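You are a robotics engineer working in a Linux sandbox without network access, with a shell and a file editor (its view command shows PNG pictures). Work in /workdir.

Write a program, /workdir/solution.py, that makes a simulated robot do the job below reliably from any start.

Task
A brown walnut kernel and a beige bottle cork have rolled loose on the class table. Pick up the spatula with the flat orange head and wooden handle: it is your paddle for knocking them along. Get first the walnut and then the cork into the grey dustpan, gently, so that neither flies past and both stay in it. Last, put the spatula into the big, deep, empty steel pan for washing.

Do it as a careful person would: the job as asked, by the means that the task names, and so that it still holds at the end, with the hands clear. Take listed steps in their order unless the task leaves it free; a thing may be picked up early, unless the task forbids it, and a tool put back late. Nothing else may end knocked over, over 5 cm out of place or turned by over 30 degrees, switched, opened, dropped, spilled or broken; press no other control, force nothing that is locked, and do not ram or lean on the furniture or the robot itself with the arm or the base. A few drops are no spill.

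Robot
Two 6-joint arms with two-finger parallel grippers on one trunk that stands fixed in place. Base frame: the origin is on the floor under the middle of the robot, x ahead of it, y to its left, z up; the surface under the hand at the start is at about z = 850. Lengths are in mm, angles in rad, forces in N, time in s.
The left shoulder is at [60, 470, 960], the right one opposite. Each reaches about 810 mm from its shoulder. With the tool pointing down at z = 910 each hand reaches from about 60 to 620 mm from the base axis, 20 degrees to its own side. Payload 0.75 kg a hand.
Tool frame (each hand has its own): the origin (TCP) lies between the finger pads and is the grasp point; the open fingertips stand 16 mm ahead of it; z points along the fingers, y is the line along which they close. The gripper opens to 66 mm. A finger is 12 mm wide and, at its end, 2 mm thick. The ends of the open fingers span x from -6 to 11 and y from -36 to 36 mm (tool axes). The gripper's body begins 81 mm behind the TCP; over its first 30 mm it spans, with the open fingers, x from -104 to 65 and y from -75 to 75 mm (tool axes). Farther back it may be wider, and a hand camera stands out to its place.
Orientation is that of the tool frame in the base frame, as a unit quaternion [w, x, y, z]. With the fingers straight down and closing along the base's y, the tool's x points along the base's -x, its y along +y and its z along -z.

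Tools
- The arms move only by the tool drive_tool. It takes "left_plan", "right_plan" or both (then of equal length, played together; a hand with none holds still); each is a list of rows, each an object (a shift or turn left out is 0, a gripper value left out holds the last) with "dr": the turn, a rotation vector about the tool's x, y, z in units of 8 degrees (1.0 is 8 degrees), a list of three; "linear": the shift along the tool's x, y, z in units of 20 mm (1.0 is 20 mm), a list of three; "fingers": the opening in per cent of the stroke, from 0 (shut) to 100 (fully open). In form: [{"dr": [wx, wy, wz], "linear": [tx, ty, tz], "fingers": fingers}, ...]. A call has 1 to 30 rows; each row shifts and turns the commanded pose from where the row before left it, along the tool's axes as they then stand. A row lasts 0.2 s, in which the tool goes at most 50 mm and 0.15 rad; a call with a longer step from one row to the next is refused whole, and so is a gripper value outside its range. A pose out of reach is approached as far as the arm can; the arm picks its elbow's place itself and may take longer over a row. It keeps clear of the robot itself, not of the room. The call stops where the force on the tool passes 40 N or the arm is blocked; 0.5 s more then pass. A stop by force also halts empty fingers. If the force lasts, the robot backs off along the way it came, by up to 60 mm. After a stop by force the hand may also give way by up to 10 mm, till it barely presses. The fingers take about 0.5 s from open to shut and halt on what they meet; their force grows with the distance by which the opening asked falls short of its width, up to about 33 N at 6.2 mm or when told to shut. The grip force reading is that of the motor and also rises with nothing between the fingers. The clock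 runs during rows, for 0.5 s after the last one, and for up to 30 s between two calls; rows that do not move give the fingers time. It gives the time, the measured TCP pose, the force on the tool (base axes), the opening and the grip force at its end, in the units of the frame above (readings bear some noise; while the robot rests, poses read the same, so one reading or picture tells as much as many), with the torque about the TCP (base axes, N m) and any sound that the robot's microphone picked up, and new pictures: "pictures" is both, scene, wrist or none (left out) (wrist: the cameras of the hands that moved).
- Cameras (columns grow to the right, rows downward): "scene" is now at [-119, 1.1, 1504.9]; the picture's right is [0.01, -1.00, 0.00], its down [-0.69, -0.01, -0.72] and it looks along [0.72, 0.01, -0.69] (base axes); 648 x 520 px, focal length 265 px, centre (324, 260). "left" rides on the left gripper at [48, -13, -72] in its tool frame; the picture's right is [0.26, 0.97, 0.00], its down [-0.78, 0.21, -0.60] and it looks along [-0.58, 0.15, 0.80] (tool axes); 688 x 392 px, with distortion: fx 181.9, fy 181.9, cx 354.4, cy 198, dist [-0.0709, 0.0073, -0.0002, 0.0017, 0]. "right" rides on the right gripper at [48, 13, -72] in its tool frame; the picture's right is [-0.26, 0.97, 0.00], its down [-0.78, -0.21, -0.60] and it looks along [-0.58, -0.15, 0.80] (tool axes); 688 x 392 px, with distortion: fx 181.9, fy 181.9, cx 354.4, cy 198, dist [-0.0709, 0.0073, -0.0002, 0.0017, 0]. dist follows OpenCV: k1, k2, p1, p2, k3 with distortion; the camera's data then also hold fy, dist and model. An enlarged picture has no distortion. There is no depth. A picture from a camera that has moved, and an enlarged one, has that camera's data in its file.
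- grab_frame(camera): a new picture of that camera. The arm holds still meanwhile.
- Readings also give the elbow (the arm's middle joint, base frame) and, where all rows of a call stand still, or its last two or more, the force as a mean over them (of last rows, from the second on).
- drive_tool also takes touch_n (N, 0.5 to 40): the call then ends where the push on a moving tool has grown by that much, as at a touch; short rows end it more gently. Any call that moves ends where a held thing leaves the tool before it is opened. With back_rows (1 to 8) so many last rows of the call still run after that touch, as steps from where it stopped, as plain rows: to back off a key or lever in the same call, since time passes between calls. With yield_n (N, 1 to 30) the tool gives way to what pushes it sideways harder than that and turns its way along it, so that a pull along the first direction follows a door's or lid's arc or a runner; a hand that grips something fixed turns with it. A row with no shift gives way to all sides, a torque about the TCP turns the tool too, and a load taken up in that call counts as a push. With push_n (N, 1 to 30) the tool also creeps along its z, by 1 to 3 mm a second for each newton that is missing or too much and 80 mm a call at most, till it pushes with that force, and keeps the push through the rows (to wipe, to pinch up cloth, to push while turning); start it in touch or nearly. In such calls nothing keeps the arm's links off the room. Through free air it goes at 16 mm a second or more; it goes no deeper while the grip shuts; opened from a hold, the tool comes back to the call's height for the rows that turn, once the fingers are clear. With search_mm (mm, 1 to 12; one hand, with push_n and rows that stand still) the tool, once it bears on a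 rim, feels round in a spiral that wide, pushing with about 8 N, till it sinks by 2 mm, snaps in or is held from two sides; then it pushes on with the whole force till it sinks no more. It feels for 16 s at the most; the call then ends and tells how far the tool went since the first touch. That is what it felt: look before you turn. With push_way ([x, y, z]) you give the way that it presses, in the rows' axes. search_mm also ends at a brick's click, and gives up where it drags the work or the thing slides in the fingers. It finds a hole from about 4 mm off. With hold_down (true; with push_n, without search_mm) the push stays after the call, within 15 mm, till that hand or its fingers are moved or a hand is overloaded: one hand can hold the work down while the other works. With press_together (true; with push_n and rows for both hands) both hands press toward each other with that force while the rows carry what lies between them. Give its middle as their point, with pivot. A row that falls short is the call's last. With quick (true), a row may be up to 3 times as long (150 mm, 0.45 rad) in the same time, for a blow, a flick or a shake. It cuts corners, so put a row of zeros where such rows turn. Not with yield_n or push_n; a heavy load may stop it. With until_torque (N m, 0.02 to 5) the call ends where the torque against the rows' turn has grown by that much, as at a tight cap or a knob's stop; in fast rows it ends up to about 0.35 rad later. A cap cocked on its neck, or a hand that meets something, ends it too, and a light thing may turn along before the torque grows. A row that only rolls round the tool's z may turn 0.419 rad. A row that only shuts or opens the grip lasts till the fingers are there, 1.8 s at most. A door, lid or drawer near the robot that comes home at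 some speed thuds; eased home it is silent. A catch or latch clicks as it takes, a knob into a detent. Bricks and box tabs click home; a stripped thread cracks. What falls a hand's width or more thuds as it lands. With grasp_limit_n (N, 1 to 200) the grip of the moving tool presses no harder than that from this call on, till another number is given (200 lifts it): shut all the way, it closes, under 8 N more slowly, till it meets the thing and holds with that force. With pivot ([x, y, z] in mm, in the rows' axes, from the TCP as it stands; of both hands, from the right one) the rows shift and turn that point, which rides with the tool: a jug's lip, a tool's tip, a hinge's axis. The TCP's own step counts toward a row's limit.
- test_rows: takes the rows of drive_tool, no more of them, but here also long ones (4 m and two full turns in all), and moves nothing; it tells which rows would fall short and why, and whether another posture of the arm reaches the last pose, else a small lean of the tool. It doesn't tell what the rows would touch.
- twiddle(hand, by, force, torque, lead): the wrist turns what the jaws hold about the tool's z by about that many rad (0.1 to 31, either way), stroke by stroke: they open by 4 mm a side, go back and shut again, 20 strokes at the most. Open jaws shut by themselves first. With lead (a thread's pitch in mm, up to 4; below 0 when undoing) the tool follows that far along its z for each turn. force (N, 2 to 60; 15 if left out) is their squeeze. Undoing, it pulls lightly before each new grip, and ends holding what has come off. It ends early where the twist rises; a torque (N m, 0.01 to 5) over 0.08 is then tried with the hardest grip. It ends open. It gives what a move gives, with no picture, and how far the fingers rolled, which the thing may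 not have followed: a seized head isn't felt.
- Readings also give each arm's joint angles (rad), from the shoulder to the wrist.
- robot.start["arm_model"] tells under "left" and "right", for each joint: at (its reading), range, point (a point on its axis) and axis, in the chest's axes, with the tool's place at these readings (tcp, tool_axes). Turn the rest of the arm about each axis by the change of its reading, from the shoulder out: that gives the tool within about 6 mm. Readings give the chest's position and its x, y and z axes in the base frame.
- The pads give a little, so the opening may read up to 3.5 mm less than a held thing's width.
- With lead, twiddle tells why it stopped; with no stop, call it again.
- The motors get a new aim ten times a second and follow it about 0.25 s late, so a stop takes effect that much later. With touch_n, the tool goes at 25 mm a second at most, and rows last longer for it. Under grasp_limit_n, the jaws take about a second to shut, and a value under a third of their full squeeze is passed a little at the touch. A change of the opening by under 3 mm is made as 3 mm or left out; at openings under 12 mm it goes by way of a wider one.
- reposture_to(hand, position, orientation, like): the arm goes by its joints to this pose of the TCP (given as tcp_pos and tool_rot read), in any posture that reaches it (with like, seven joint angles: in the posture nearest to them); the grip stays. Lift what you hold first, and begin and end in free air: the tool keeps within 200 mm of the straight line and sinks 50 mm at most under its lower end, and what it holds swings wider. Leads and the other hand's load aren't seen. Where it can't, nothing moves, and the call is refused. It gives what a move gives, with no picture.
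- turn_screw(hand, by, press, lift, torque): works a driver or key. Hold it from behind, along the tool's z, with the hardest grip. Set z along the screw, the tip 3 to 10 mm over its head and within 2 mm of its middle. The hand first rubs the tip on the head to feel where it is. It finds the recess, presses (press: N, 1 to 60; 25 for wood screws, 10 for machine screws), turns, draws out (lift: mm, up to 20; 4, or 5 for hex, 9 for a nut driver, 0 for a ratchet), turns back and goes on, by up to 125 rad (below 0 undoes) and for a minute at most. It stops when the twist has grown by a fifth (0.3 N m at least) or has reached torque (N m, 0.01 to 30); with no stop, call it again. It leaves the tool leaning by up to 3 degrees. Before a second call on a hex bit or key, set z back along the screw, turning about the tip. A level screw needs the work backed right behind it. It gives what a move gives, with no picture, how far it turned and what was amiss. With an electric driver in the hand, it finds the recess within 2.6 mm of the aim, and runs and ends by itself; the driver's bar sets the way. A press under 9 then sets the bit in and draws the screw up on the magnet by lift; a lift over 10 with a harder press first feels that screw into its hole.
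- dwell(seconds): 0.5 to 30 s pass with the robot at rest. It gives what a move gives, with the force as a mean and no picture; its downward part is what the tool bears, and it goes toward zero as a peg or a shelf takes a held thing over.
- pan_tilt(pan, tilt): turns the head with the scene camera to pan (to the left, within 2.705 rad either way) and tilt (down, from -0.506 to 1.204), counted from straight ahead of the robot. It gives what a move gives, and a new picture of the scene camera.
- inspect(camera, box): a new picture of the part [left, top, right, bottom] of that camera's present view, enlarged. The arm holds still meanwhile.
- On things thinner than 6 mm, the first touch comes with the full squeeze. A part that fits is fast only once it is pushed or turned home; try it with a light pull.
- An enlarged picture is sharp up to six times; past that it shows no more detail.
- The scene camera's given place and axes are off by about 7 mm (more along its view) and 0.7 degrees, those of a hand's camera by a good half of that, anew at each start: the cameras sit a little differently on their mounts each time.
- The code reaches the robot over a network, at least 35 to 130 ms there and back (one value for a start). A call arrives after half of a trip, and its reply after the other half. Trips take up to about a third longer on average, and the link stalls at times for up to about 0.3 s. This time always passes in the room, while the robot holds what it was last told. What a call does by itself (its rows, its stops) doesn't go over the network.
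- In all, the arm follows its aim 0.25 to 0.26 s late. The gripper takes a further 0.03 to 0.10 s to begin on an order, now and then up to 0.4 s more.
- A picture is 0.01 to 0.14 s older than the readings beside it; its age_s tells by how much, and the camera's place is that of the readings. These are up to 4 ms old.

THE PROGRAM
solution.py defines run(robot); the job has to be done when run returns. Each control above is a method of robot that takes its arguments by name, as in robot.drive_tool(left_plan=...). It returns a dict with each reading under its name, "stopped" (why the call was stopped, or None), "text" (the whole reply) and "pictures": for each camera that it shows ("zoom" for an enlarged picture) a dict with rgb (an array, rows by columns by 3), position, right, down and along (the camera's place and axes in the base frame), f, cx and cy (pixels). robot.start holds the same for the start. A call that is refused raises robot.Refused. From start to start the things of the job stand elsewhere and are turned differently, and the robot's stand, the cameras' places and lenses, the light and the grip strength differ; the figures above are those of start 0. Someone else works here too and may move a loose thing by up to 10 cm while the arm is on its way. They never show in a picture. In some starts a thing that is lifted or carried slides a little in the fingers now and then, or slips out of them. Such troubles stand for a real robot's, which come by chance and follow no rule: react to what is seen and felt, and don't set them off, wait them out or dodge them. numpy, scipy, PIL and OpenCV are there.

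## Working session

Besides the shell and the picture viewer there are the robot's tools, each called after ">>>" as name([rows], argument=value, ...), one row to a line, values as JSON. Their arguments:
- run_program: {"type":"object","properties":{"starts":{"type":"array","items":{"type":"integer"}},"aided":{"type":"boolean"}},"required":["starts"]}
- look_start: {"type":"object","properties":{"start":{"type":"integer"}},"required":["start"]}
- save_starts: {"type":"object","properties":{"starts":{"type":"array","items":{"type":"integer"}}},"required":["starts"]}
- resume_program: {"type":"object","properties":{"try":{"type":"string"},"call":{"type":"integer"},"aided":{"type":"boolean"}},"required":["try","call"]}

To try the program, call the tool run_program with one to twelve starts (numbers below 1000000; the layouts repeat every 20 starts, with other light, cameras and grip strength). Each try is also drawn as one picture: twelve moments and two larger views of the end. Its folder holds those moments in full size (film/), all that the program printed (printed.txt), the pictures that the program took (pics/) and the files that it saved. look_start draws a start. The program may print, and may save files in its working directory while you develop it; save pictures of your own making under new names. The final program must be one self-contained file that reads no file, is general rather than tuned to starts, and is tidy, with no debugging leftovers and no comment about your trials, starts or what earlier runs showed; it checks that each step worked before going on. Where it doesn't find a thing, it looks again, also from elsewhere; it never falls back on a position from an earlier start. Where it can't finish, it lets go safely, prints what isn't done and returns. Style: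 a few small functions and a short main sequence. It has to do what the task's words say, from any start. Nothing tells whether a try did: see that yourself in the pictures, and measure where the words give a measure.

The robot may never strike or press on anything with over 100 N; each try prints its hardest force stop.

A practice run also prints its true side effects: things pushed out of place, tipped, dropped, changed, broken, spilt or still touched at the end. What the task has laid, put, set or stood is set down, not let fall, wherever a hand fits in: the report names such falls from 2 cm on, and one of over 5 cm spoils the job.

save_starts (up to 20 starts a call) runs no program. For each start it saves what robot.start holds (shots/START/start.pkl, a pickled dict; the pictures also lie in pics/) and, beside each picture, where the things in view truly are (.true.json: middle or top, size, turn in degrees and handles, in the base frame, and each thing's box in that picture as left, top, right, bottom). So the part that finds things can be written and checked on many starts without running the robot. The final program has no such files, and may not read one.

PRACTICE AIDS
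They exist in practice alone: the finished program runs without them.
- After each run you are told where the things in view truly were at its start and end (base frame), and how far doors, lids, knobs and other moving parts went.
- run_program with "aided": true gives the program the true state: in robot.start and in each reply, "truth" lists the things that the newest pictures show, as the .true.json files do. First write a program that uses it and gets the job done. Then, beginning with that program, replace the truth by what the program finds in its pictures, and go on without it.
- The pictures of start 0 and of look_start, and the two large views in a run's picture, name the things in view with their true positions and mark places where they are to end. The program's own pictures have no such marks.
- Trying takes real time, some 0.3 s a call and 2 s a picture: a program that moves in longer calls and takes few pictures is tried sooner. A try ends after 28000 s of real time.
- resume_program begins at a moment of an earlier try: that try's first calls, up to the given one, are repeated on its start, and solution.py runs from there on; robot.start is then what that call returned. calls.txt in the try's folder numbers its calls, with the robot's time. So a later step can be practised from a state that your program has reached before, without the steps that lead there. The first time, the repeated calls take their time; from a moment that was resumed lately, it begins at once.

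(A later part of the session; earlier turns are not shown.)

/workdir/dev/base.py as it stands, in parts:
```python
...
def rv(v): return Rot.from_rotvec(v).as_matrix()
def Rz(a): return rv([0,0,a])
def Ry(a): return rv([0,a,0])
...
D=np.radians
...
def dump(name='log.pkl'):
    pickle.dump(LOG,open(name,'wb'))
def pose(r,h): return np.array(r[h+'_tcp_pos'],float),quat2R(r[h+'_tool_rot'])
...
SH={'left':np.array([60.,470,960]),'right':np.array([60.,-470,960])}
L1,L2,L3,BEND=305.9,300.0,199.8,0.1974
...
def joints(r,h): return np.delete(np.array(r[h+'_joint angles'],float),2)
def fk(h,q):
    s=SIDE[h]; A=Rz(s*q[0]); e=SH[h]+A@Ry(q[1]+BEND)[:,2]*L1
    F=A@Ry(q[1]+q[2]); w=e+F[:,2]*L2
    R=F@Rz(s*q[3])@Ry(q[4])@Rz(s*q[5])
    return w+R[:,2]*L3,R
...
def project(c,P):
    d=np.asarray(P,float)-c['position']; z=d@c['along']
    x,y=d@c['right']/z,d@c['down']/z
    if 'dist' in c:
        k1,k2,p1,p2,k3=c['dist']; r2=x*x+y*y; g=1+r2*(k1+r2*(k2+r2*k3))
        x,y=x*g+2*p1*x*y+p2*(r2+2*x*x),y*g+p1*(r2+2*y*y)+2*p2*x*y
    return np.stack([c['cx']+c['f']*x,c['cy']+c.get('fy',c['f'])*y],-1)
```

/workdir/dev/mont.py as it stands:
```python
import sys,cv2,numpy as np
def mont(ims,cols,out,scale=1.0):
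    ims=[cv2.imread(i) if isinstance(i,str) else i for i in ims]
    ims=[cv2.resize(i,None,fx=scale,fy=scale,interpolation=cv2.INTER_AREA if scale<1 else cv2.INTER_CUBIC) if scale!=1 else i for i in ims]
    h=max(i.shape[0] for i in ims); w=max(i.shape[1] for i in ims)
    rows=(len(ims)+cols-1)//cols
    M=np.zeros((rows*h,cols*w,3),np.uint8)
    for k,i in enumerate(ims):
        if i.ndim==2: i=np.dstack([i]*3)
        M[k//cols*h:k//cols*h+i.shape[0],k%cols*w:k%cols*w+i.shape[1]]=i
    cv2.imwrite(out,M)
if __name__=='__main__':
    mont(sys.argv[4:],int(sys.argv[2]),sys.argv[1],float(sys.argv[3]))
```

>>> run_program(starts=[0,21], aided=true)

```text
start 0: the program ran to its end; ended at 57 s after 45 calls; force stops 0; side effects: none; picture: runs/003_start0/film.png
truly, at the start (base frame, mm): dough spatula middle [432.0, -61.0, 856.0], turned -69.0 degrees; walnut kernel middle [494.0, 129.0, 855.0], turned 57.0 degrees; dustpan middle [587.0, 290.0, 883.0], turned 180.0 degrees; bottle cork middle [557.0, -48.0, 865.0], turned 115.0 degrees; deep steel pan middle [503.0, -309.0, 901.0], turned 5.0 degrees; baking mat middle [550.0, 53.0, 851.0], its own corners [[300.0, 398.0, 851.0], [300.0, -292.0, 851.0], [799.0, -292.0, 851.0], [800.0, 398.0, 851.0]], 100% lying open
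truly, at the end (base frame, mm): dough spatula middle [432.0, -61.0, 856.0], turned -69.0 degrees; walnut kernel middle [494.0, 129.0, 855.0], turned 57.0 degrees; dustpan middle [587.0, 290.0, 883.0], turned 180.0 degrees; bottle cork middle [557.0, -48.0, 865.0], turned 115.0 degrees; deep steel pan middle [503.0, -309.0, 901.0], turned 5.0 degrees; baking mat middle [550.0, 53.0, 851.0], its own corners [[300.0, 398.0, 851.0], [300.0, -292.0, 851.0], [799.0, -292.0, 851.0], [800.0, 398.0, 851.0]], 100% lying open
. 1026.] err [  4.3  84.5 -17.3] dq [-10.3   20.88 -25.62 -15.95  46.98 -25.29] q [ 13.  23.  85.  46. 106.  57.]  [17.2, -2.9, -0.1] 42.8 
 left cmd [ 380.  170. 1024.] err [  3.8  84.3 -16.7] dq [-10.18  20.73 -25.51 -16.16  46.93 -24.96] q [ 13.  23.  85.  46. 105.  57.]  [18.7, -2.5, 0.5] 43.6 
 left cmd [ 380.  170. 1022.] err [  3.8  84.2 -15.2] dq [-10.18  20.47 -25.68 -16.36  46.93 -24.8 ] q [ 13.  23.  85.  46. 105.  57.]  [12.3, -1.9, -0.3] 44.5 
 left cmd [ 380.  170. 1020.] err [  3.9  83.  -13.5] dq [-10.07  20.31 -25.9  -16.57  46.88 -24.52] q [ 13.  23.  85.  46. 105.  57.]  [12.4, -1.5, -0.2] 45.3 
 left cmd [ 380.  170. 1018.] err [  3.6  82.9 -12.9] dq [-10.07  20.16 -25.72 -16.77  46.77 -24.53] q [ 13.  23.  86.  46. 105.  56.]  [14.2, -2.5, 1.1] 46.1 
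 left cmd [ 380.  170. 1016.] err [  3.5  82.9 -11.2] dq [-10.07  20.   -25.94 -16.98  46.82 -24.31] q [ 13.  23.  86.  46. 105.  56.]  [13.2, -2.6, 2.0] 47.0 
 left cmd [ 380.  170. 1014.] err [ 3.5 82.9 -9.3] dq [-10.07  19.84 -26.04 -17.2   46.99 -23.91] q [ 13.  23.  86.  46. 105.  56.]  [12.4, -2.5, 1.9] 47.8 
 left cmd [ 380.  170. 1016.] err [  3.4  82.9 -11.3] dq [-10.07  20.   -25.82 -16.98  46.82 -24.31] q [ 13.  23.  86.  46. 105.  56.]  [8.2, -1.6, 0.3] 48.6 
 left cmd [ 380.  170. 1018.] err [  3.3  82.9 -13.3] dq [-10.07  20.16 -25.6  -16.77  46.65 -24.7 ] q [ 13.  23.  86.  46. 105.  56.]  [6.1, -2.0, -1.6] 49.5 
 left cmd [ 380.  170. 1020.] err [  2.9  83.4 -14.8] dq [-10.07  20.25 -25.38 -16.57  46.71 -24.7 ] q [ 13.  23.  86.  46. 105.  57.]  [0.2, -1.1, -5.7] 50.3 
 left cmd [ 380.  170. 1022.] err [  3.   83.4 -16.1] dq [-10.07  20.41 -25.27 -16.36  46.65 -24.8 ] q [ 13.  23.  86.  46. 105.  57.]  [-4.7, 0.5, -6.9] 51.1 
 left cmd [ 380.  170. 1024.] err [  3.   83.4 -17.8] dq [-10.07  20.56 -25.16 -16.16  46.53 -25.19] q [ 13.  23.  86.  46. 105.  57.]  [0.8, 0.0, -6.8] 52.0 
 left cmd [ 380.  170. 1026.] err [  2.5  83.7 -19.2] dq [-10.07  20.71 -24.94 -15.95  46.58 -25.47] q [ 13.  23.  86.  46. 105.  57.]  [0.5, -0.2, -6.5] 52.8 
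 left cmd [ 380.  170. 1028.] err [  2.6  83.5 -19.3] dq [-10.07  20.86 -24.99 -15.75  46.69 -25.45] q [ 13.  23.  85.  46. 106.  57.]  [-2.5, 0.1, -8.1] 53.7 
 left cmd [ 380.  170. 1030.] err [  2.9  83.5 -20. ] dq [-10.07  20.89 -24.93 -15.44  46.74 -25.67] q [ 13.  23.  85.  46. 106.  58.]  [-0.5, -0.2, -7.3] 54.5 
 left cmd [ 450.   80. 1030.] err [-80.6  61.  -16.2] dq None q [ 28.   5. 110.  62.  56.  85.]  [14.2, -6.8, -0.7] 56.5

start 21: the program ran to its end; ended at 57 s after 45 calls; force stops 0; side effects: none; picture: runs/003_start21/film.png
truly, at the start (base frame, mm): dough spatula middle [341.0, -27.0, 856.0], turned -175.0 degrees; walnut kernel middle [359.0, 110.0, 855.0], turned -174.0 degrees; dustpan middle [537.0, 290.0, 883.0], turned 180.0 degrees; bottle cork middle [450.0, 80.0, 865.0], turned -180.0 degrees; deep steel pan middle [500.0, -250.0, 901.0], turned -90.0 degrees; baking mat middle [500.0, 53.0, 851.0], its own corners [[250.0, 398.0, 851.0], [250.0, -292.0, 851.0], [750.0, -292.0, 851.0], [750.0, 398.0, 851.0]], 100% lying open
truly, at the end (base frame, mm): dough spatula middle [341.0, -27.0, 856.0], turned -175.0 degrees; walnut kernel middle [359.0, 110.0, 855.0], turned -174.0 degrees; dustpan middle [537.0, 290.0, 883.0], turned 180.0 degrees; bottle cork middle [450.0, 80.0, 865.0], turned -180.0 degrees; deep steel pan middle [500.0, -250.0, 901.0], turned -90.0 degrees; baking mat middle [500.0, 53.0, 851.0], its own corners [[250.0, 398.0, 851.0], [250.0, -292.0, 851.0], [750.0, -292.0, 851.0], [750.0, 398.0, 851.0]], 100% lying open
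170. 1026.] err [  3.   83.7 -13.8] dq [-10.07  20.19 -25.4  -15.95  46.87 -24.78] q [ 13.  22.  85.  46. 106.  58.]  [10.7, -2.3, -0.3] 43.2 
 left cmd [ 380.  170. 1024.] err [  3.5  83.4 -12.3] dq [-10.07  20.04 -25.62 -16.16  46.76 -24.68] q [ 13.  22.  85.  46. 105.  57.]  [13.2, -1.4, 0.7] 44.1 
 left cmd [ 380.  170. 1022.] err [  3.3  83.4 -11.9] dq [-10.07  19.89 -25.45 -16.36  46.7  -24.52] q [ 13.  22.  86.  46. 105.  57.]  [13.6, -2.0, 1.8] 44.9 
 left cmd [ 380.  170. 1020.] err [  2.3  83.6 -12.1] dq [-10.07  19.74 -25.27 -16.57  46.59 -24.58] q [ 13.  22.  86.  46. 105.  57.]  [12.3, -2.9, 1.8] 45.8 
 left cmd [ 380.  170. 1018.] err [  2.   83.6 -10.8] dq [-10.07  19.58 -25.32 -16.89  46.59 -24.42] q [ 13.  22.  86.  46. 105.  56.]  [12.7, -2.9, 2.2] 46.6 
 left cmd [ 380.  170. 1016.] err [ 2.4 83.6 -9.3] dq [-10.07  19.42 -25.42 -17.1   46.65 -24.19] q [ 13.  22.  86.  46. 105.  56.]  [8.9, -1.9, 1.6] 47.5 
 left cmd [ 380.  170. 1014.] err [ 2.5 83.3 -8.3] dq [-10.07  19.26 -25.52 -17.37  46.59 -24.03] q [ 13.  22.  87.  46. 104.  56.]  [10.0, -1.3, 2.7] 48.3 
 left cmd [ 380.  170. 1016.] err [  2.2  83.5 -11. ] dq [-10.07  19.42 -25.13 -17.16  46.36 -24.42] q [ 13.  22.  87.  46. 104.  56.]  [0.8, -0.5, -0.8] 49.2 
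 left cmd [ 380.  170. 1018.] err [  2.1  83.5 -12.9] dq [-10.07  19.47 -24.92 -16.95  46.19 -24.7 ] q [ 13.  22.  87.  46. 104.  56.]  [4.4, -2.3, -3.0] 50.0 
 left cmd [ 380.  170. 1020.] err [  1.4  84.  -14.3] dq [-10.07  19.62 -24.69 -16.74  46.31 -24.81] q [ 13.  22.  87.  46. 105.  56.]  [-5.2, 0.1, -6.3] 50.9 
 left cmd [ 380.  170. 1022.] err [  1.2  84.1 -15.9] dq [-10.07  19.78 -24.59 -16.53  46.25 -24.97] q [ 13.  22.  87.  46. 105.  57.]  [-3.6, 0.6, -5.3] 51.7 
 left cmd [ 380.  170. 1024.] err [  1.   84.1 -16.6] dq [-10.07  19.93 -24.53 -16.33  46.36 -25.19] q [ 13.  22.  86.  46. 105.  57.]  [-3.9, 0.5, -6.0] 52.6 
 left cmd [ 380.  170. 1026.] err [  1.2  84.2 -17.5] dq [-10.07  20.08 -24.54 -16.07  46.35 -25.29] q [ 13.  22.  86.  46. 105.  57.]  [-2.6, 0.6, -7.4] 53.4 
 left cmd [ 380.  170. 1028.] err [  1.   84.1 -18.7] dq [-10.07  20.23 -24.36 -15.87  46.4  -25.45] q [ 13.  22.  86.  46. 105.  57.]  [-1.1, -0.4, -7.1] 54.3 
 left cmd [ 380.  170. 1030.] err [  1.9  84.2 -18.2] dq [-10.07  20.37 -24.65 -15.55  46.51 -25.55] q [ 13.  22.  86.  46. 106.  58.]  [-0.4, -1.1, -6.7] 55.1 
 left cmd [ 450.   80. 1030.] err [-81.3  61.  -16.3] dq None q [ 28.   5. 110.  62.  56.  85.]  [13.9, -5.5, -0.4] 57.2
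```

```bash
cd /workdir; ls runs; cat runs/003_start0/printed.txt
```

```text
002_start0
003_start0
003_start21
 left cmd [ 250.  450. 1200.] err [ 2.5  1.8 -2.7] dq [-1.48  0.68  0.01  0.92  0.09 -1.08] q [  5. -24.  87.   1. 118.   5.]  [2.5, 0.0, -6.4] 3.2 
 right cmd [ 250. -450. 1200.] err [ 4.   0.3 -2.7] dq [-0.51  0.51  0.23  0.52 -0.77 -0.34] q [  6. -25.  87.   1. 118.   6.]  [10.2, 2.0, 10.4] 6.0 
 left cmd [ 400.  150. 1080.] err [-0.4  3.3  3. ] dq [-0.46 -0.88  0.8   0.52 -0.36 -0.58] q [ 43.  23.  54.   1. 103.  43.]  [-16.3, 14.4, -11.9] 10.7 
jump left cmd [ 450.   80. 1060.] err [  4.8   0.4 -23.9] dq None q [ 44.  10.  97.   4.  21. 175.]  [14.2, -13.1, 1.4] 13.3 
 left cmd [ 450.   80. 1030.] err [ 2.1  1.8 -8.2] dq None q [ 44.  10. 101.   6.  16. 173.]  [4.9, -5.8, 4.8] 14.2 
 left cmd [ 530.    0. 1030.] err [-0.5  4.1 -8.6] dq None q [ 44.  30.  69.   4.  26. 175.]  [-14.3, 14.5, -3.1] 15.7 
 left cmd [ 450.   80. 1030.] err [  3.3  -0.3 -24.8] dq None q [ 44.  12. 101.   5.  15. 175.]  [12.7, -12.3, -0.3] 17.1 
 left cmd [ 370.  160. 1030.] err [  5.    2.6 -12.6] dq None q [ 43. -10. 125.  11.  12. 168.]  [10.0, -10.1, 1.3] 18.6 
 left cmd [ 450.   80. 1030.] err [-1.7  4.6 -6.9] dq None q [ 44.   9. 102.   5.  15. 175.]  [-9.9, 10.7, -2.7] 20.0 
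 left cmd [ 450.  100. 1030.] err [ -1.7 -17.1  -7. ] dq [ -14.14   -8.05   12.65 -116.13   70.16   88.17] q [ 44.   9. 102.   6.  15. 174.]  [-9.7, 7.8, -1.4] 20.9 ['left hand out of reach, approached as far as the arm can: row 1 (row 1: joint 6 at its end (1 is at the shoulder); short by 2.0 mm and 0.105 rad)']
 left cmd [ 550.  100. 1030.] err [-27.4 -86.1 -10.6] dq [  -4.59   -0.8     2.97 -123.54   75.36  103.49] q [ 44.  28.  74.   4.  24. 175.]  [-13.3, 12.9, -3.1] 22.3 
 left cmd [ 450.  100. 1030.] err [  3.1 -17.9 -24.1] dq [ -14.43   -5.99   12.14 -115.95   70.16   88.11] q [ 44.  11. 101.   6.  15. 174.]  [14.2, -12.7, -1.4] 23.8 
 left cmd [ 360.  100. 1030.] err [ 29.   43.5 -18.4] dq [ -25.6   -14.78   21.34 -112.9    73.82   76.8 ] q [ 44.  -5. 121.   7.  11. 172.]  [9.1, -11.8, -0.7] 25.1 
 left cmd [ 360.  250. 1030.] err [132.1   2.3 -10.3] dq [-40.51  14.55 -14.01 -58.43  77.94  14.06] q [ 18.   0. 114.  58.  27. 108.]  [-13.1, 2.9, -0.7] 26.7 
 left cmd [ 440.  250. 1030.] err [108.5 -52.2 -10.9] dq [-22.96  18.06 -21.52 -69.26  67.08  35.83] q [ 23.  13.  97.  48.  26. 122.]  [-13.7, 6.6, -0.4] 27.9 
 left cmd [ 520.  250. 1030.] err [  87.1 -109.6  -11. ] dq [-10.41  21.63 -30.58 -87.73  64.3   62.73] q [ 26.  27.  75.  34.  29. 139.]  [-17.6, 7.9, -2.5] 29.2 
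 left cmd [ 720.  250. 1030.] err [ -42.6 -182.1  -18.9] dq [   5.72   19.93  -35.3  -133.58   94.97  123.63] q [ 30.  61.  14.  16.  54. 162.]  [-8.6, 5.4, 1.8] 30.8 ['left hand out of reach, approached as far as the arm can: row 4 (row 4: the arm is stretched; short by 14.0 mm and 0.0 rad)']
 left cmd [ 380.  220. 1030.] err [ 41.6  66.4 -15.7] dq [-42.85  -5.59   8.14 -55.3   79.15   9.32] q [ 15. -13. 129.  61.  28. 103.]  [12.9, -4.3, -0.7] 34.1 
 left cmd [ 380.  120. 1030.] err [-33.7  98.9  -6.6] dq [-11.59  10.36 -12.87 -13.01  46.12 -28.15] q [ 19.  16.  92.  48. 100.  60.]  [-15.1, 5.4, -3.3] 37.6 
 left cmd [ 380.  170. 1030.] err [ 0.6 81.6 -5.8] dq [ -9.78  18.99 -25.16 -15.04  46.74 -25.15] q [ 13.  21.  85.  46. 106.  58.]  [-16.4, 2.8, -3.2] 38.7 
 left cmd [ 380.  250. 1030.] err [58.6 57.1 -8.9] dq [ -4.48  32.83 -45.48 -15.36  46.02 -19.1 ] q [  6.  31.  70.  44. 115.  57.]  [-19.7, 1.0, -3.9] 39.9 
 left cmd [ 380.  170. 1030.] err [  5.6  86.2 -18.6] dq [-10.47  21.29 -25.85 -15.67  47.31 -25.95] q [ 13.  23.  84.  46. 106.  57.]  [19.7, -3.4, -0.8] 41.1 
 left cmd [ 380.  170. 1028.] err [  4.2  85.5 -18.5] dq [-10.36  21.03 -25.45 -15.75  47.09 -25.57] q [ 13.  23.  85.  46. 106.  57.]  [19.6, -2.9, -0.9] 42.0 
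 left cmd [ 380.  170. 1026.] err [  4.3  84.5 -17.3] dq [-10.3   20.88 -25.62 -15.95  46.98 -25.29] q [ 13.  23.  85.  46. 106.  57.]  [17.2, -2.9, -0.1] 42.8 
 left cmd [ 380.  170. 1024.] err [  3.8  84.3 -16.7] dq [-10.18  20.73 -25.51 -16.16  46.93 -24.96] q [ 13.  23.  85.  46. 105.  57.]  [18.7, -2.5, 0.5] 43.6 
 left cmd [ 380.  170. 1022.] err [  3.8  84.2 -15.2] dq [-10.18  20.47 -25.68 -16.36  46.93 -24.8 ] q [ 13.  23.  85.  46. 105.  57.]  [12.3, -1.9, -0.3] 44.5 
 left cmd [ 380.  170. 1020.] err [  3.9  83.  -13.5] dq [-10.07  20.31 -25.9  -16.57  46.88 -24.52] q [ 13.  23.  85.  46. 105.  57.]  [12.4, -1.5, -0.2] 45.3 
 left cmd [ 380.  170. 1018.] err [  3.6  82.9 -12.9] dq [-10.07  20.16 -25.72 -16.77  46.77 -24.53] q [ 13.  23.  86.  46. 105.  56.]  [14.2, -2.5, 1.1] 46.1 
 left cmd [ 380.  170. 1016.] err [  3.5  82.9 -11.2] dq [-10.07  20.   -25.94 -16.98  46.82 -24.31] q [ 13.  23.  86.  46. 105.  56.]  [13.2, -2.6, 2.0] 47.0 
 left cmd [ 380.  170. 1014.] err [ 3.5 82.9 -9.3] dq [-10.07  19.84 -26.04 -17.2   46.99 -23.91] q [ 13.  23.  86.  46. 105.  56.]  [12.4, -2.5, 1.9] 47.8 
 left cmd [ 380.  170. 1016.] err [  3.4  82.9 -11.3] dq [-10.07  20.   -25.82 -16.98  46.82 -24.31] q [ 13.  23.  86.  46. 105.  56.]  [8.2, -1.6, 0.3] 48.6 
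 left cmd [ 380.  170. 1018.] err [  3.3  82.9 -13.3] dq [-10.07  20.16 -25.6  -16.77  46.65 -24.7 ] q [ 13.  23.  86.  46. 105.  56.]  [6.1, -2.0, -1.6] 49.5 
 left cmd [ 380.  170. 1020.] err [  2.9  83.4 -14.8] dq [-10.07  20.25 -25.38 -16.57  46.71 -24.7 ] q [ 13.  23.  86.  46. 105.  57.]  [0.2, -1.1, -5.7] 50.3 
 left cmd [ 380.  170. 1022.] err [  3.   83.4 -16.1] dq [-10.07  20.41 -25.27 -16.36  46.65 -24.8 ] q [ 13.  23.  86.  46. 105.  57.]  [-4.7, 0.5, -6.9] 51.1 
 left cmd [ 380.  170. 1024.] err [  3.   83.4 -17.8] dq [-10.07  20.56 -25.16 -16.16  46.53 -25.19] q [ 13.  23.  86.  46. 105.  57.]  [0.8, 0.0, -6.8] 52.0 
 left cmd [ 380.  170. 1026.] err [  2.5  83.7 -19.2] dq [-10.07  20.71 -24.94 -15.95  46.58 -25.47] q [ 13.  23.  86.  46. 105.  57.]  [0.5, -0.2, -6.5] 52.8 
 left cmd [ 380.  170. 1028.] err [  2.6  83.5 -19.3] dq [-10.07  20.86 -24.99 -15.75  46.69 -25.45] q [ 13.  23.  85.  46. 106.  57.]  [-2.5, 0.1, -8.1] 53.7 
 left cmd [ 380.  170. 1030.] err [  2.9  83.5 -20. ] dq [-10.07  20.89 -24.93 -15.44  46.74 -25.67] q [ 13.  23.  85.  46. 106.  58.]  [-0.5, -0.2, -7.3] 54.5 
 left cmd [ 450.   80. 1030.] err [-80.6  61.  -16.2] dq None q [ 28.   5. 110.  62.  56.  85.]  [14.2, -6.8, -0.7] 56.5 
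```

```bash
cd /workdir; cat > dev/reg0.py <<'E'
exec(open('/workdir/dev/base.py').read())
import sys
sys.path.insert(0,'/workdir/dev')
from mont import mont
X0,X1,Y0,Y1=200,900,-450,550
def grid(step=1.0,z=851):
    xs=np.arange(X1,X0,-step); ys=np.arange(Y1,Y0,-step)
    X,Y=np.meshgrid(xs,ys,indexing='ij'); return np.stack([X,Y,np.full_like(X,z)],-1)
def ortho(c,G,img=None):
    uv=project(c,G).astype(np.float32)-0.5
    d=G-c['position']; z=d@c['along']; bad=(z<0.35*np.linalg.norm(d,axis=-1))
    uv[bad]=-10
    im=c['rgb'] if img is None else img
    out=cv2.remap(im,uv[...,0],uv[...,1],cv2.INTER_LINEAR)
    ok=(uv[...,0]>1)&(uv[...,1]>1)&(uv[...,0]<im.shape[1]-2)&(uv[...,1]<im.shape[0]-2)
    return out,ok
if __name__=='__main__':
    L=pickle.load(open(sys.argv[1]+'/log.pkl','rb'))
    G=grid(); M=np.zeros(G.shape,np.uint8)
    for t,r in L:
        if t=='zoom_scene':
            o,ok=ortho(r['pictures']['zoom'],G); M[ok]=o[ok]
    P=[r['pictures']['left'] for t,r in L if 'left' in r['pictures']]
    print(len(P))
    mont([M[...,::-1]]+[ortho(P[i],G)[0][...,::-1] for i in (1,3,-3)],2,'/workdir/v/a.png',0.7)
E
python3 dev/reg0.py runs/003_start0; ls runs/003_start0/film
```

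```text
22
00_0s.png
01_6s.png
02_7s.png
03_13s.png
04_19s.png
05_24s.png
06_29s.png
07_38s.png
08_43s.png
09_49s.png
10_54s.png
11_57s.png
```

View /workdir/v/a.png

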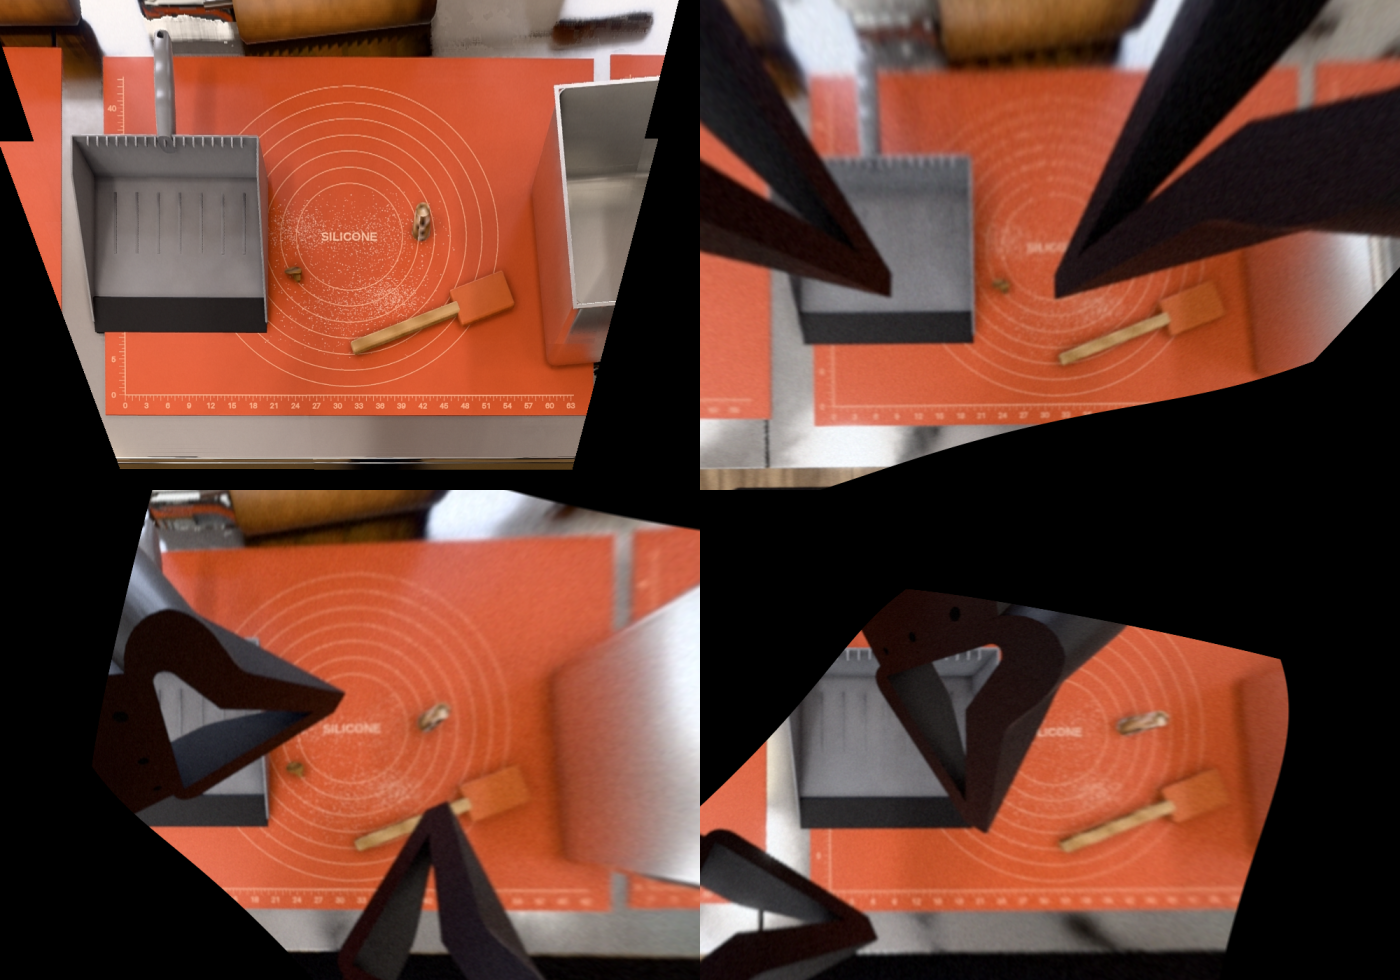

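View /workdir/runs/003_start0/film.png

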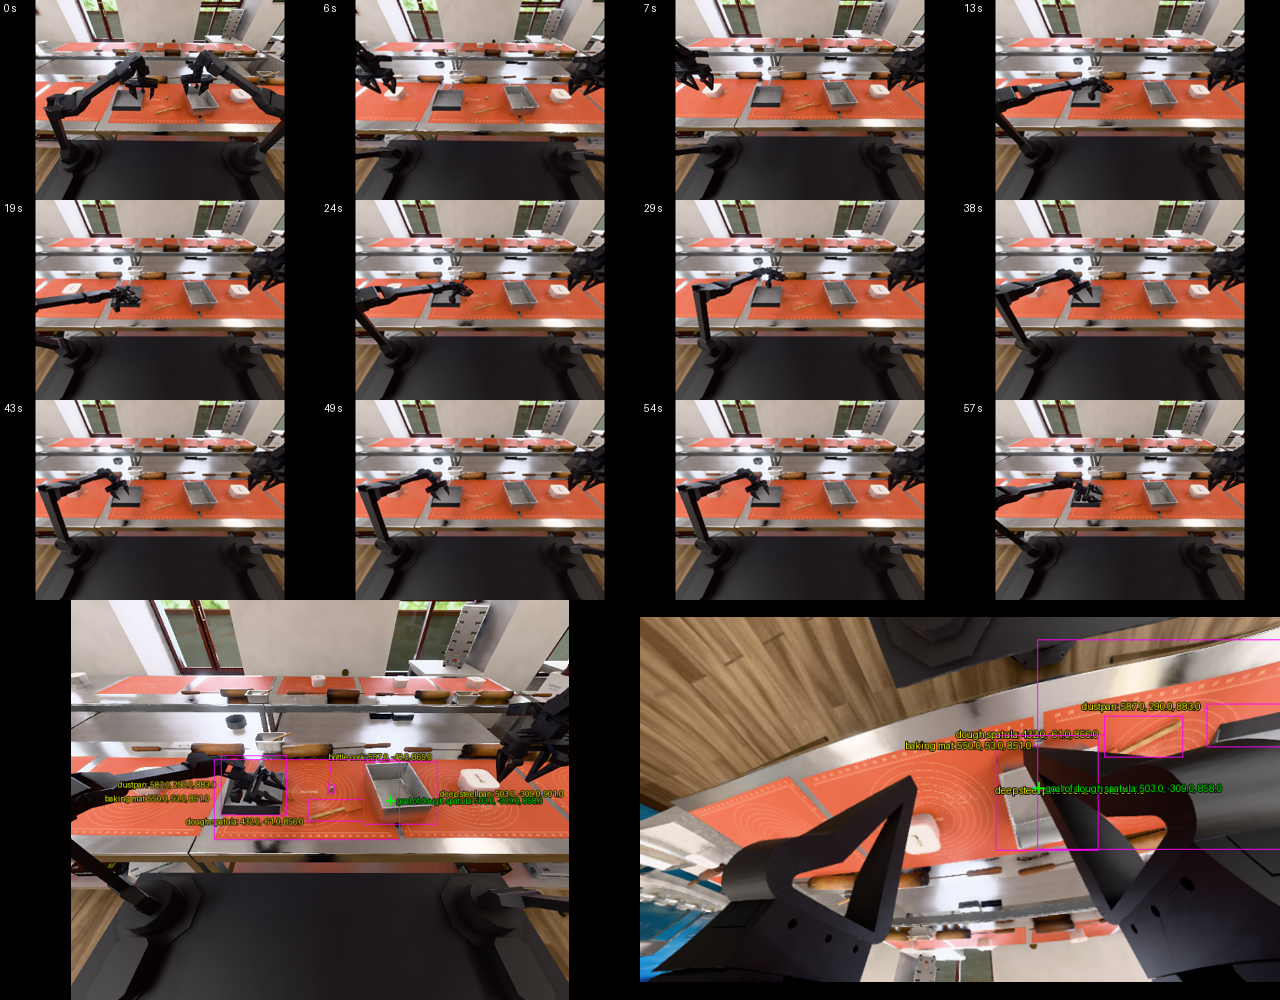

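```bash
cd /workdir; cat > dev/reg1.py <<'E'
exec(open('/workdir/dev/reg0.py').read().split("if __name__")[0])
from scipy.optimize import least_squares
def feat(rgb,ok):
    f=rgb.astype(np.float32)+4
    w=f[...,1]/f[...,0]
    orange=(w<0.55)&(f[...,2]<0.5*f[...,0])&(f[...,0]>90)&ok
    m=cv2.morphologyEx(orange.astype(np.uint8),cv2.MORPH_CLOSE,np.ones((7,7),np.uint8))
    m=cv2.erode(m,np.ones((7,7),np.uint8)).astype(np.float32)
    g=np.log(f[...,1]+f[...,2])
    bl=lambda a,s: cv2.GaussianBlur(a*m,(0,0),s)/(cv2.GaussianBlur(m,(0,0),s)+1e-3)
    return (bl(g,1.0)-bl(g,4))*m,m
def moved(c,x,about=None):
    Q=rv(x[:3]); o=c['position'] if about is None else about
    return {**c,'position':o+Q@(c['position']-o)+x[3:],**{k:Q@c[k] for k in ('right','down','along')}}
def register(c,F,Mk,G,verbose=False):
    c0=c; X=np.zeros(6)
    for S,H in ((50,45),(12,30),(4,25)):
        c=moved(c0,X)
        f,m=feat(*ortho(c,G)); A=[];B=[];Wt=[]
        for i in range(H+S,G.shape[0]-H-S,H*2//3):
            for j in range(H+S,G.shape[1]-H-S,H*2//3):
                if m[i-H:i+H,j-H:j+H].mean()<0.5 or Mk[i-H:i+H,j-H:j+H].mean()<0.4: continue
                s=cv2.matchTemplate(F[i-H-S:i+H+S,j-H-S:j+H+S],f[i-H:i+H,j-H:j+H],cv2.TM_CCORR_NORMED)
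                a,b=np.unravel_index(s.argmax(),s.shape)
                if s[a,b]<0.35 or min(a,b)==0 or max(a,b)==2*S: continue
                g=np.array([s[a+1,b]-s[a-1,b],s[a,b+1]-s[a,b-1]])/2
                hx=(s[a+1,b+1]+s[a-1,b-1]-s[a+1,b-1]-s[a-1,b+1])/4
                Hs=-np.array([[s[a+1,b]+s[a-1,b]-2*s[a,b],hx],[hx,s[a,b+1]+s[a,b-1]-2*s[a,b]]])
                ev,V=np.linalg.eigh(Hs)
                if ev[0]<=1e-4: continue
                d=np.clip(np.linalg.solve(Hs,g),-1,1)+[a-S,b-S]
                A.append(G[i,j]-c['position']); B.append(G[i,j,:2]-d); Wt.append((V*np.sqrt(ev/ev[1])).T*s[a,b])
        if len(A)<8: return None,0,0
        A=np.array(A)@rv(X[:3]); B=np.array(B); Wt=np.array(Wt)
        def res(x):
            d=A@rv(x[:3]).T; o=c0['position']+x[3:]
            e=o[:2]+d[:,:2]*((851-o[2])/d[:,2:])-B
            return np.r_[np.einsum('nij,nj->ni',Wt,e).ravel(),x[:3]/0.1,x[3:]/25]
        for fs in ((12,5,2) if S>20 else (1.5,0.5)):
            X=least_squares(res,X,loss='cauchy',f_scale=fs,x_scale=[.01]*3+[3]*3).x
        e=np.hypot(*res(X)[:-6].reshape(-1,2).T)
        if verbose: print(S,len(e),np.median(e),np.degrees(X[:3]),X[3:])
    return X,(e<0.7).sum(),np.median(e)
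def scene_map(L,G,fix=np.zeros(6)):
    M=np.zeros(G.shape,np.uint8); OK=np.zeros(G.shape[:2],bool)
    for t,r in L:
        if t=='zoom_scene':
            o,ok=ortho(moved(r['pictures']['zoom'],fix),G); M[ok]=o[ok]; OK|=ok
    return M,OK
def ring_fit(L,G,centre):
    "rings: fit scene camera tilt/height with free radii"
    M,OK=scene_map(L,G); F,Mk=feat(M,OK)
    return M,F,Mk
if __name__=='__main__':
    L=pickle.load(open(sys.argv[1]+'/log.pkl','rb'))
    G=grid(); M,OK=scene_map(L,G); F,Mk=feat(M,OK)
    cv2.imwrite('/workdir/v/a.png',np.clip(128+F*400,0,255).astype(np.uint8))
    out=[]
    for t,r in L[1:]:
        if 'left' in r['pictures']:
            c=r['pictures']['left']; X,n,e=register(c,F,Mk,G)
            if X is None: print('fail'); continue
            p,R=pose(r,'left'); dp=c['position']+X[3:]+rv(X[:3])@(p-c['position'])-p
            print(np.degrees(joints(r,'left')).round(),'rot',np.degrees(X[:3]),'dTCP',dp.round(1),n,round(e,2))
            out.append((r,X,n,e))
    pickle.dump(out,open(sys.argv[1]+'/reg.pkl','wb'))
E
time python3 dev/reg1.py runs/003_start0; python3 dev/reg1.py runs/003_start21
```

```text
[ 43.  23.  54.   1. 103.  43.] rot [ 0.9  -0.26 -0.59] dTCP [13.4  6.3  3.5] 299 0.22
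[ 44.  10.  97.   4.  21. 175.] rot [ 1.75  0.26 -0.06] dTCP [ 5.7 -2.7 -3.8] 437 0.21
[ 44.  10. 101.   6.  16. 173.] rot [ 1.79  0.27 -0.13] dTCP [ 6.  -2.8 -3.6] 440 0.21
[ 44.  30.  69.   4.  26. 175.] rot [ 1.91  0.22 -0.09] dTCP [ 7.3 -4.1 -3.3] 333 0.2
[ 44.  12. 101.   5.  15. 175.] rot [ 1.73  0.26 -0.13] dTCP [ 6.3 -3.1 -4.2] 428 0.22
[ 43. -10. 125.  11.  12. 168.] rot [ 1.71  0.32 -0.24] dTCP [ 4.5 -1.6 -4.1] 448 0.21
[ 44.   9. 102.   5.  15. 175.] rot [ 1.77  0.25 -0.15] dTCP [ 5.3 -2.2 -3.4] 434 0.2
[ 44.   9. 102.   6.  15. 174.] rot [ 1.73  0.25 -0.01] dTCP [ 5.5 -2.5 -4.1] 438 0.2
[ 44.  28.  74.   4.  24. 175.] rot [ 1.88  0.25 -0.1 ] dTCP [ 7.4 -4.2 -3.5] 350 0.22
[ 44.  11. 101.   6.  15. 174.] rot [ 1.76  0.29 -0.21] dTCP [ 5.8 -2.8 -4. ] 441 0.21
[ 44.  -5. 121.   7.  11. 172.] rot [ 1.7   0.33 -0.18] dTCP [ 5.  -2.  -4.3] 472 0.21
[ 18.   0. 114.  58.  27. 108.] rot [ 1.25  0.51 -0.69] dTCP [ 6.  -0.6 -1.4] 324 0.21
[ 23.  13.  97.  48.  26. 122.] rot [ 1.35  0.65 -0.68] dTCP [ 8.7 -1.1 -1.2] 333 0.23
[ 26.  27.  75.  34.  29. 139.] rot [ 1.57  0.54 -0.35] dTCP [ 8.6 -2.4 -1.6] 301 0.24
[ 30.  61.  14.  16.  54. 162.] rot [ 1.95  0.39 -0.27] dTCP [ 9.5 -3.6 -2.1] 254 0.28
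[ 15. -13. 129.  61.  28. 103.] rot [ 1.29  0.36 -0.62] dTCP [ 5.1 -0.8 -1.6] 358 0.23
[ 19.  16.  92.  48. 100.  60.] rot [ 0.54 -0.7  -0.43] dTCP [ 5.   5.1 -1.1] 191 0.23
[ 13.  21.  85.  46. 106.  58.] rot [ 0.41 -0.48 -0.53] dTCP [6.2 5.6 0.1] 235 0.32
[  6.  31.  70.  44. 115.  57.] rot [ 0.14 -0.23 -0.39] dTCP [8.2 7.5 0.9] 329 0.26
[ 13.  23.  84.  46. 106.  57.] rot [ 0.52 -0.49 -0.59] dTCP [7.2 6.3 1.2] 231 0.36
[ 28.   5. 110.  62.  56.  85.] rot [ 1.18 -0.27 -0.63] dTCP [ 3.1  2.5 -1.4] 405 0.25
[ 43.  23.  54.   0. 103.  43.] rot [-3.73  3.24 -1.52] dTCP [-2.   7.8  3.6] 395 0.18
[ 44.  10.  97.   4.  21. 176.] rot [-1.86  1.57  1.72] dTCP [ 5.4 14.3  1.1] 451 0.18
[ 44.  10. 101.   5.  15. 175.] rot [-1.64  1.56  1.88] dTCP [ 5.7 14.8  2.2] 426 0.18
[ 44.  31.  69.   4.  26. 176.] rot [-2.04  1.65  1.44] dTCP [ 5.2 17.5  1.4] 313 0.18
[ 44.  12. 100.   6.  15. 173.] rot [-1.72  1.43  1.92] dTCP [ 7.8 13.3  1.3] 438 0.19
[ 44.  -9. 125.  11.  11. 168.] rot [-1.75  1.39  2.32] dTCP [ 5.6 11.9  1.2] 517 0.17
[ 44.   9. 102.   7.  15. 173.] rot [-1.76  1.46  1.98] dTCP [ 4.  16.7  1.2] 420 0.19
[ 44.   9. 102.   4.  15. 175.] rot [-1.78  1.51  1.97] dTCP [ 5.6 15.3  0.9] 434 0.18
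[ 44.  28.  74.   5.  24. 175.] rot [-1.96  1.6   1.52] dTCP [ 5.3 17.2  1.4] 337 0.18
[ 44.  11. 101.   5.  15. 175.] rot [-1.75  1.48  1.89] dTCP [ 6.9 13.7  1.4] 438 0.19
[ 44.  -5. 121.   7.  12. 172.] rot [-1.72  1.41  2.29] dTCP [ 5.7 12.3  0.6] 519 0.17
[ 18.  -0. 114.  57.  27. 110.] rot [-2.64 -0.27  2.19] dTCP [ 2.2 14.6  4.7] 363 0.18
[ 23.  13.  97.  47.  26. 123.] rot [-2.89  0.18  1.7 ] dTCP [ 3.7 19.   4.3] 314 0.2
[ 26.  27.  76.  34.  29. 139.] rot [-2.84  0.57  0.64] dTCP [ 5.2 17.8  4.1] 240 0.27
[ 29.  60.  15.  17.  53. 161.] rot [-2.75  0.79 -0.35] dTCP [ 4.2 16.6  4.4] 239 0.16
[ 15. -14. 129.  60.  28. 105.] rot [-2.63 -0.49  2.25] dTCP [ 5.5 13.   5.8] 431 0.18
[ 18.  16.  93.  49. 100.  60.] rot [-4.67  0.37  2.17] dTCP [ 6.9  1.5 11. ] 139 0.27
[ 13.  20.  86.  46. 105.  58.] rot [ 1.64 -1.71 -2.17] dTCP [ -5.5 -26.6   6.8] 33 0.32
[  5.  30.  71.  44. 115.  56.] rot [-5.46 -1.16  0.98] dTCP [ 2.5  6.  11.6] 165 0.23
[ 13.  23.  85.  46. 106.  58.] rot [-0.56 -1.21 -1.38] dTCP [  3.  -14.9  11.3] 36 0.31
[ 28.   5. 110.  62.  56.  85.] rot [-3.87 -0.38  1.58] dTCP [ 7.9 10.  11.1] 379 0.18
real	0m17.260s
user	0m16.643s
sys	0m0.914s
```

```bash
cd /workdir; cat > dev/fit1.py <<'E'
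exec(open('/workdir/dev/reg1.py').read().split("if __name__")[0])
for run in sys.argv[1:]:
    O=[o for o in pickle.load(open(run+'/reg.pkl','rb')) if o[2]>100]
    def res(x,mode):
        out=[]
        for r,X,n,e in O:
            c=r['pictures']['left']; q=joints(r,'left'); p,R=fk('left',q)
            cp=R.T@(c['position']-p)
            dq=x[:6].copy()
            if mode>=2:
                w=p-R[:,2]*L3; el=np.sin(q[1]+BEND)*L1; rw=np.hypot(*(w-SH['left'])[:2])
                dq[1]+=x[18]*(rw+0.5*el)/600; dq[2]+=x[19]*np.sin(q[1]+q[2])
                g=np.cross(R[:,2],[0,0,-1]); F=Rz(-q[0])@Ry(q[1]+q[2])
                dq[3]+=x[20]*(g@-F[:,2]); dq[4]+=x[21]*(g@(F@Rz(-q[3]))[:,1])
            p2,R2=fk('left',q+dq)
            R2=R2@rv(x[6:9]*(1)); Q=rv(x[12:15])
            pc=p2+R2@(cp+x[9:12]); pc=Q@(pc-[500,100,851])+[500,100,851]+x[15:18]; R2=Q@R2
            out+=list(np.degrees(Rot.from_matrix(R2@(rv(X[:3])@R).T).as_rotvec())/0.1)+list((pc-c['position']-X[3:])/1.0)
        pri=np.r_[[D(2)]*6,[D(.4)]*3,[3]*3,[D(.5)]*3,[10]*3,[D(1)]*4]
        return np.r_[out,x/pri]
    for mode in (1,2):
        s=least_squares(res,np.zeros(22),args=(mode,),x_scale='jac'); x=s.x
        e=s.fun[:-22].reshape(-1,6)
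        print(run,mode,'dq',np.degrees(x[:6]),'cam',np.degrees(x[6:9]),x[9:12],'W',np.degrees(x[12:15]),x[15:18],'k',np.degrees(x[18:]))
        print('   rms rot',e[:,:3].std(0)*.1,'pos',e[:,3:].std(0))
E
python3 dev/fit1.py runs/003_start0 runs/003_start21
```

```text
Traceback (most recent call last):
  File "/workdir/dev/fit1.py", line 1, in <module>
    exec(open('/workdir/dev/reg1.py').read().split("if __name__")[0])
    ~~~~^^^^^^^^^^^^^^^^^^^^^^^^^^^^^^^^^^^^^^^^^^^^^^^^^^^^^^^^^^^^^
  File "<string>", line 1
    exec(open('/workdir/dev/reg0.py').read().split("
                                                   ^
SyntaxError: unterminated string literal (detected at line 1)
```

```bash
cd /workdir; sed -i '1s/.*/from reg0 import */' dev/reg1.py; sed -i '1s/.*/from reg1 import */' dev/fit1.py; python3 dev/fit1.py runs/003_start0 runs/003_start21
```

```text
runs/003_start0 1 dq [-0.2   0.33  0.29 -0.14  0.49 -0.51] cam [ 0.22 -0.65  0.02] [-3.19  5.68  1.42] W [ 0.13 -0.48 -0.17] [12.48 -1.01  7.17] k [0. 0. 0. 0.]
   rms rot [0.11 0.1  0.09] pos [1.44 1.48 0.82]
runs/003_start0 2 dq [-0.28  0.57  1.14  0.05  0.4  -0.65] cam [ 0.16 -0.64  0.03] [-3.1   5.69  1.42] W [-0.14 -0.87 -0.15] [13.31 -2.44 12.2 ] k [ 0.16 -0.7   0.67 -0.  ]
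   rms rot [0.11 0.09 0.08] pos [1.33 1.33 0.82]
runs/003_start21 1 dq [-1.51 -0.54 -0.2   4.04  0.43 -1.9 ] cam [0.31 0.15 0.08] [-2.   -1.42  1.23] W [0.01 0.51 0.02] [-3.35  6.69 -2.7 ] k [0. 0. 0. 0.]
   rms rot [0.19 0.16 0.24] pos [1.3  1.91 0.68]
runs/003_start21 2 dq [-1.57  0.08 -0.47  4.05  0.25 -1.98] cam [0.26 0.37 0.08] [-1.51 -1.46  1.78] W [-0.34  0.18  0.04] [-3.23  5.52  3.21] k [-0.19  0.4   0.77  0.41]
   rms rot [0.15 0.15 0.23] pos [1.31 1.84 0.81]
```

```bash
cd /workdir; cat >> dev/base.py <<'E'
def qrows(h,q0,q1,n):
    P=[fk(h,q0+(q1-q0)*i/n) for i in range(n+1)]
    return [{'linear':(a[1].T@(b[0]-a[0])/20).tolist(),'dr':(Rot.from_matrix(a[1].T@b[1]).as_rotvec()/D(8)).tolist()} for a,b in zip(P,P[1:])]
E
cat > dev/e3.py <<'E'
def run(robot):
    h='left'; r=robot.start; c=joints(r,h); out=[]
    def go(q,n=None,tag=''):
        nonlocal c,r
        q=np.array(q,float)
        n=n or int(np.ceil(max(np.abs(q-c).sum()/0.14,1)))
        rows=qrows(h,c,q,n)
        for i in range(0,n,30): r=robot.drive_tool(left_plan=rows[i:i+30])
        c=q; out.append((tag,c,joints(r,h),r['left_contact_force'],r['clock'],r['stopped']))
    for q0 in (D([35,10,90,40,40,130]),D([30,35,55,20,30,150]),D([30,20,75,50,100,50])):
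        go(q0,tag='big')
        for rep in range(2):
            for s in [1]*6+[-1]*6: go(c+s*D([1,1,-1,2,2,2]),1,'step')
        for s in (1,-1,1,-1): go(c+s*D([6,6,-6,12,12,12]),6,'long')
        for s in [1]*10+[-1]*10: go(c+s*D([.3,.3,-.3,.6,.6,.6]),1,'fine')
    pickle.dump(out,open('out.pkl','wb'))
E
cat dev/base.py dev/e3.py > solution.py
```

```text
(no output)
```

>>> run_program(starts=[0,21], aided=true)

```text
start 0: the program ran to its end; ended at 153 s after 148 calls; force stops 0; side effects: none; picture: runs/004_start0/film.png
truly, at the start (base frame, mm): dough spatula middle [432.0, -61.0, 856.0], turned -69.0 degrees; walnut kernel middle [494.0, 129.0, 855.0], turned 57.0 degrees; dustpan middle [587.0, 290.0, 883.0], turned 180.0 degrees; bottle cork middle [557.0, -48.0, 865.0], turned 115.0 degrees; deep steel pan middle [503.0, -309.0, 901.0], turned 5.0 degrees; baking mat middle [550.0, 53.0, 851.0], its own corners [[300.0, 398.0, 851.0], [300.0, -292.0, 851.0], [799.0, -292.0, 851.0], [800.0, 398.0, 851.0]], 100% lying open
truly, at the end (base frame, mm): dough spatula middle [432.0, -61.0, 856.0], turned -69.0 degrees; walnut kernel middle [494.0, 129.0, 855.0], turned 57.0 degrees; dustpan middle [587.0, 290.0, 883.0], turned 180.0 degrees; bottle cork middle [557.0, -48.0, 865.0], turned 115.0 degrees; deep steel pan middle [503.0, -309.0, 901.0], turned 5.0 degrees; baking mat middle [550.0, 53.0, 851.0], its own corners [[300.0, 398.0, 851.0], [300.0, -292.0, 851.0], [799.0, -292.0, 851.0], [800.0, 398.0, 851.0]], 100% lying open

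start 21: the program ran to its end; ended at 154 s after 147 calls; force stops 0; side effects: none; picture: runs/004_start21/film.png
truly, at the start (base frame, mm): dough spatula middle [341.0, -27.0, 856.0], turned -175.0 degrees; walnut kernel middle [359.0, 110.0, 855.0], turned -174.0 degrees; dustpan middle [537.0, 290.0, 883.0], turned 180.0 degrees; bottle cork middle [450.0, 80.0, 865.0], turned -180.0 degrees; deep steel pan middle [500.0, -250.0, 901.0], turned -90.0 degrees; baking mat middle [500.0, 53.0, 851.0], its own corners [[250.0, 398.0, 851.0], [250.0, -292.0, 851.0], [750.0, -292.0, 851.0], [750.0, 398.0, 851.0]], 100% lying open
truly, at the end (base frame, mm): dough spatula middle [341.0, -27.0, 856.0], turned -175.0 degrees; walnut kernel middle [359.0, 110.0, 855.0], turned -174.0 degrees; dustpan middle [537.0, 290.0, 883.0], turned 180.0 degrees; bottle cork middle [450.0, 80.0, 865.0], turned -180.0 degrees; deep steel pan middle [500.0, -250.0, 901.0], turned -90.0 degrees; baking mat middle [500.0, 53.0, 851.0], its own corners [[250.0, 398.0, 851.0], [250.0, -292.0, 851.0], [750.0, -292.0, 851.0], [750.0, 398.0, 851.0]], 100% lying open
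```

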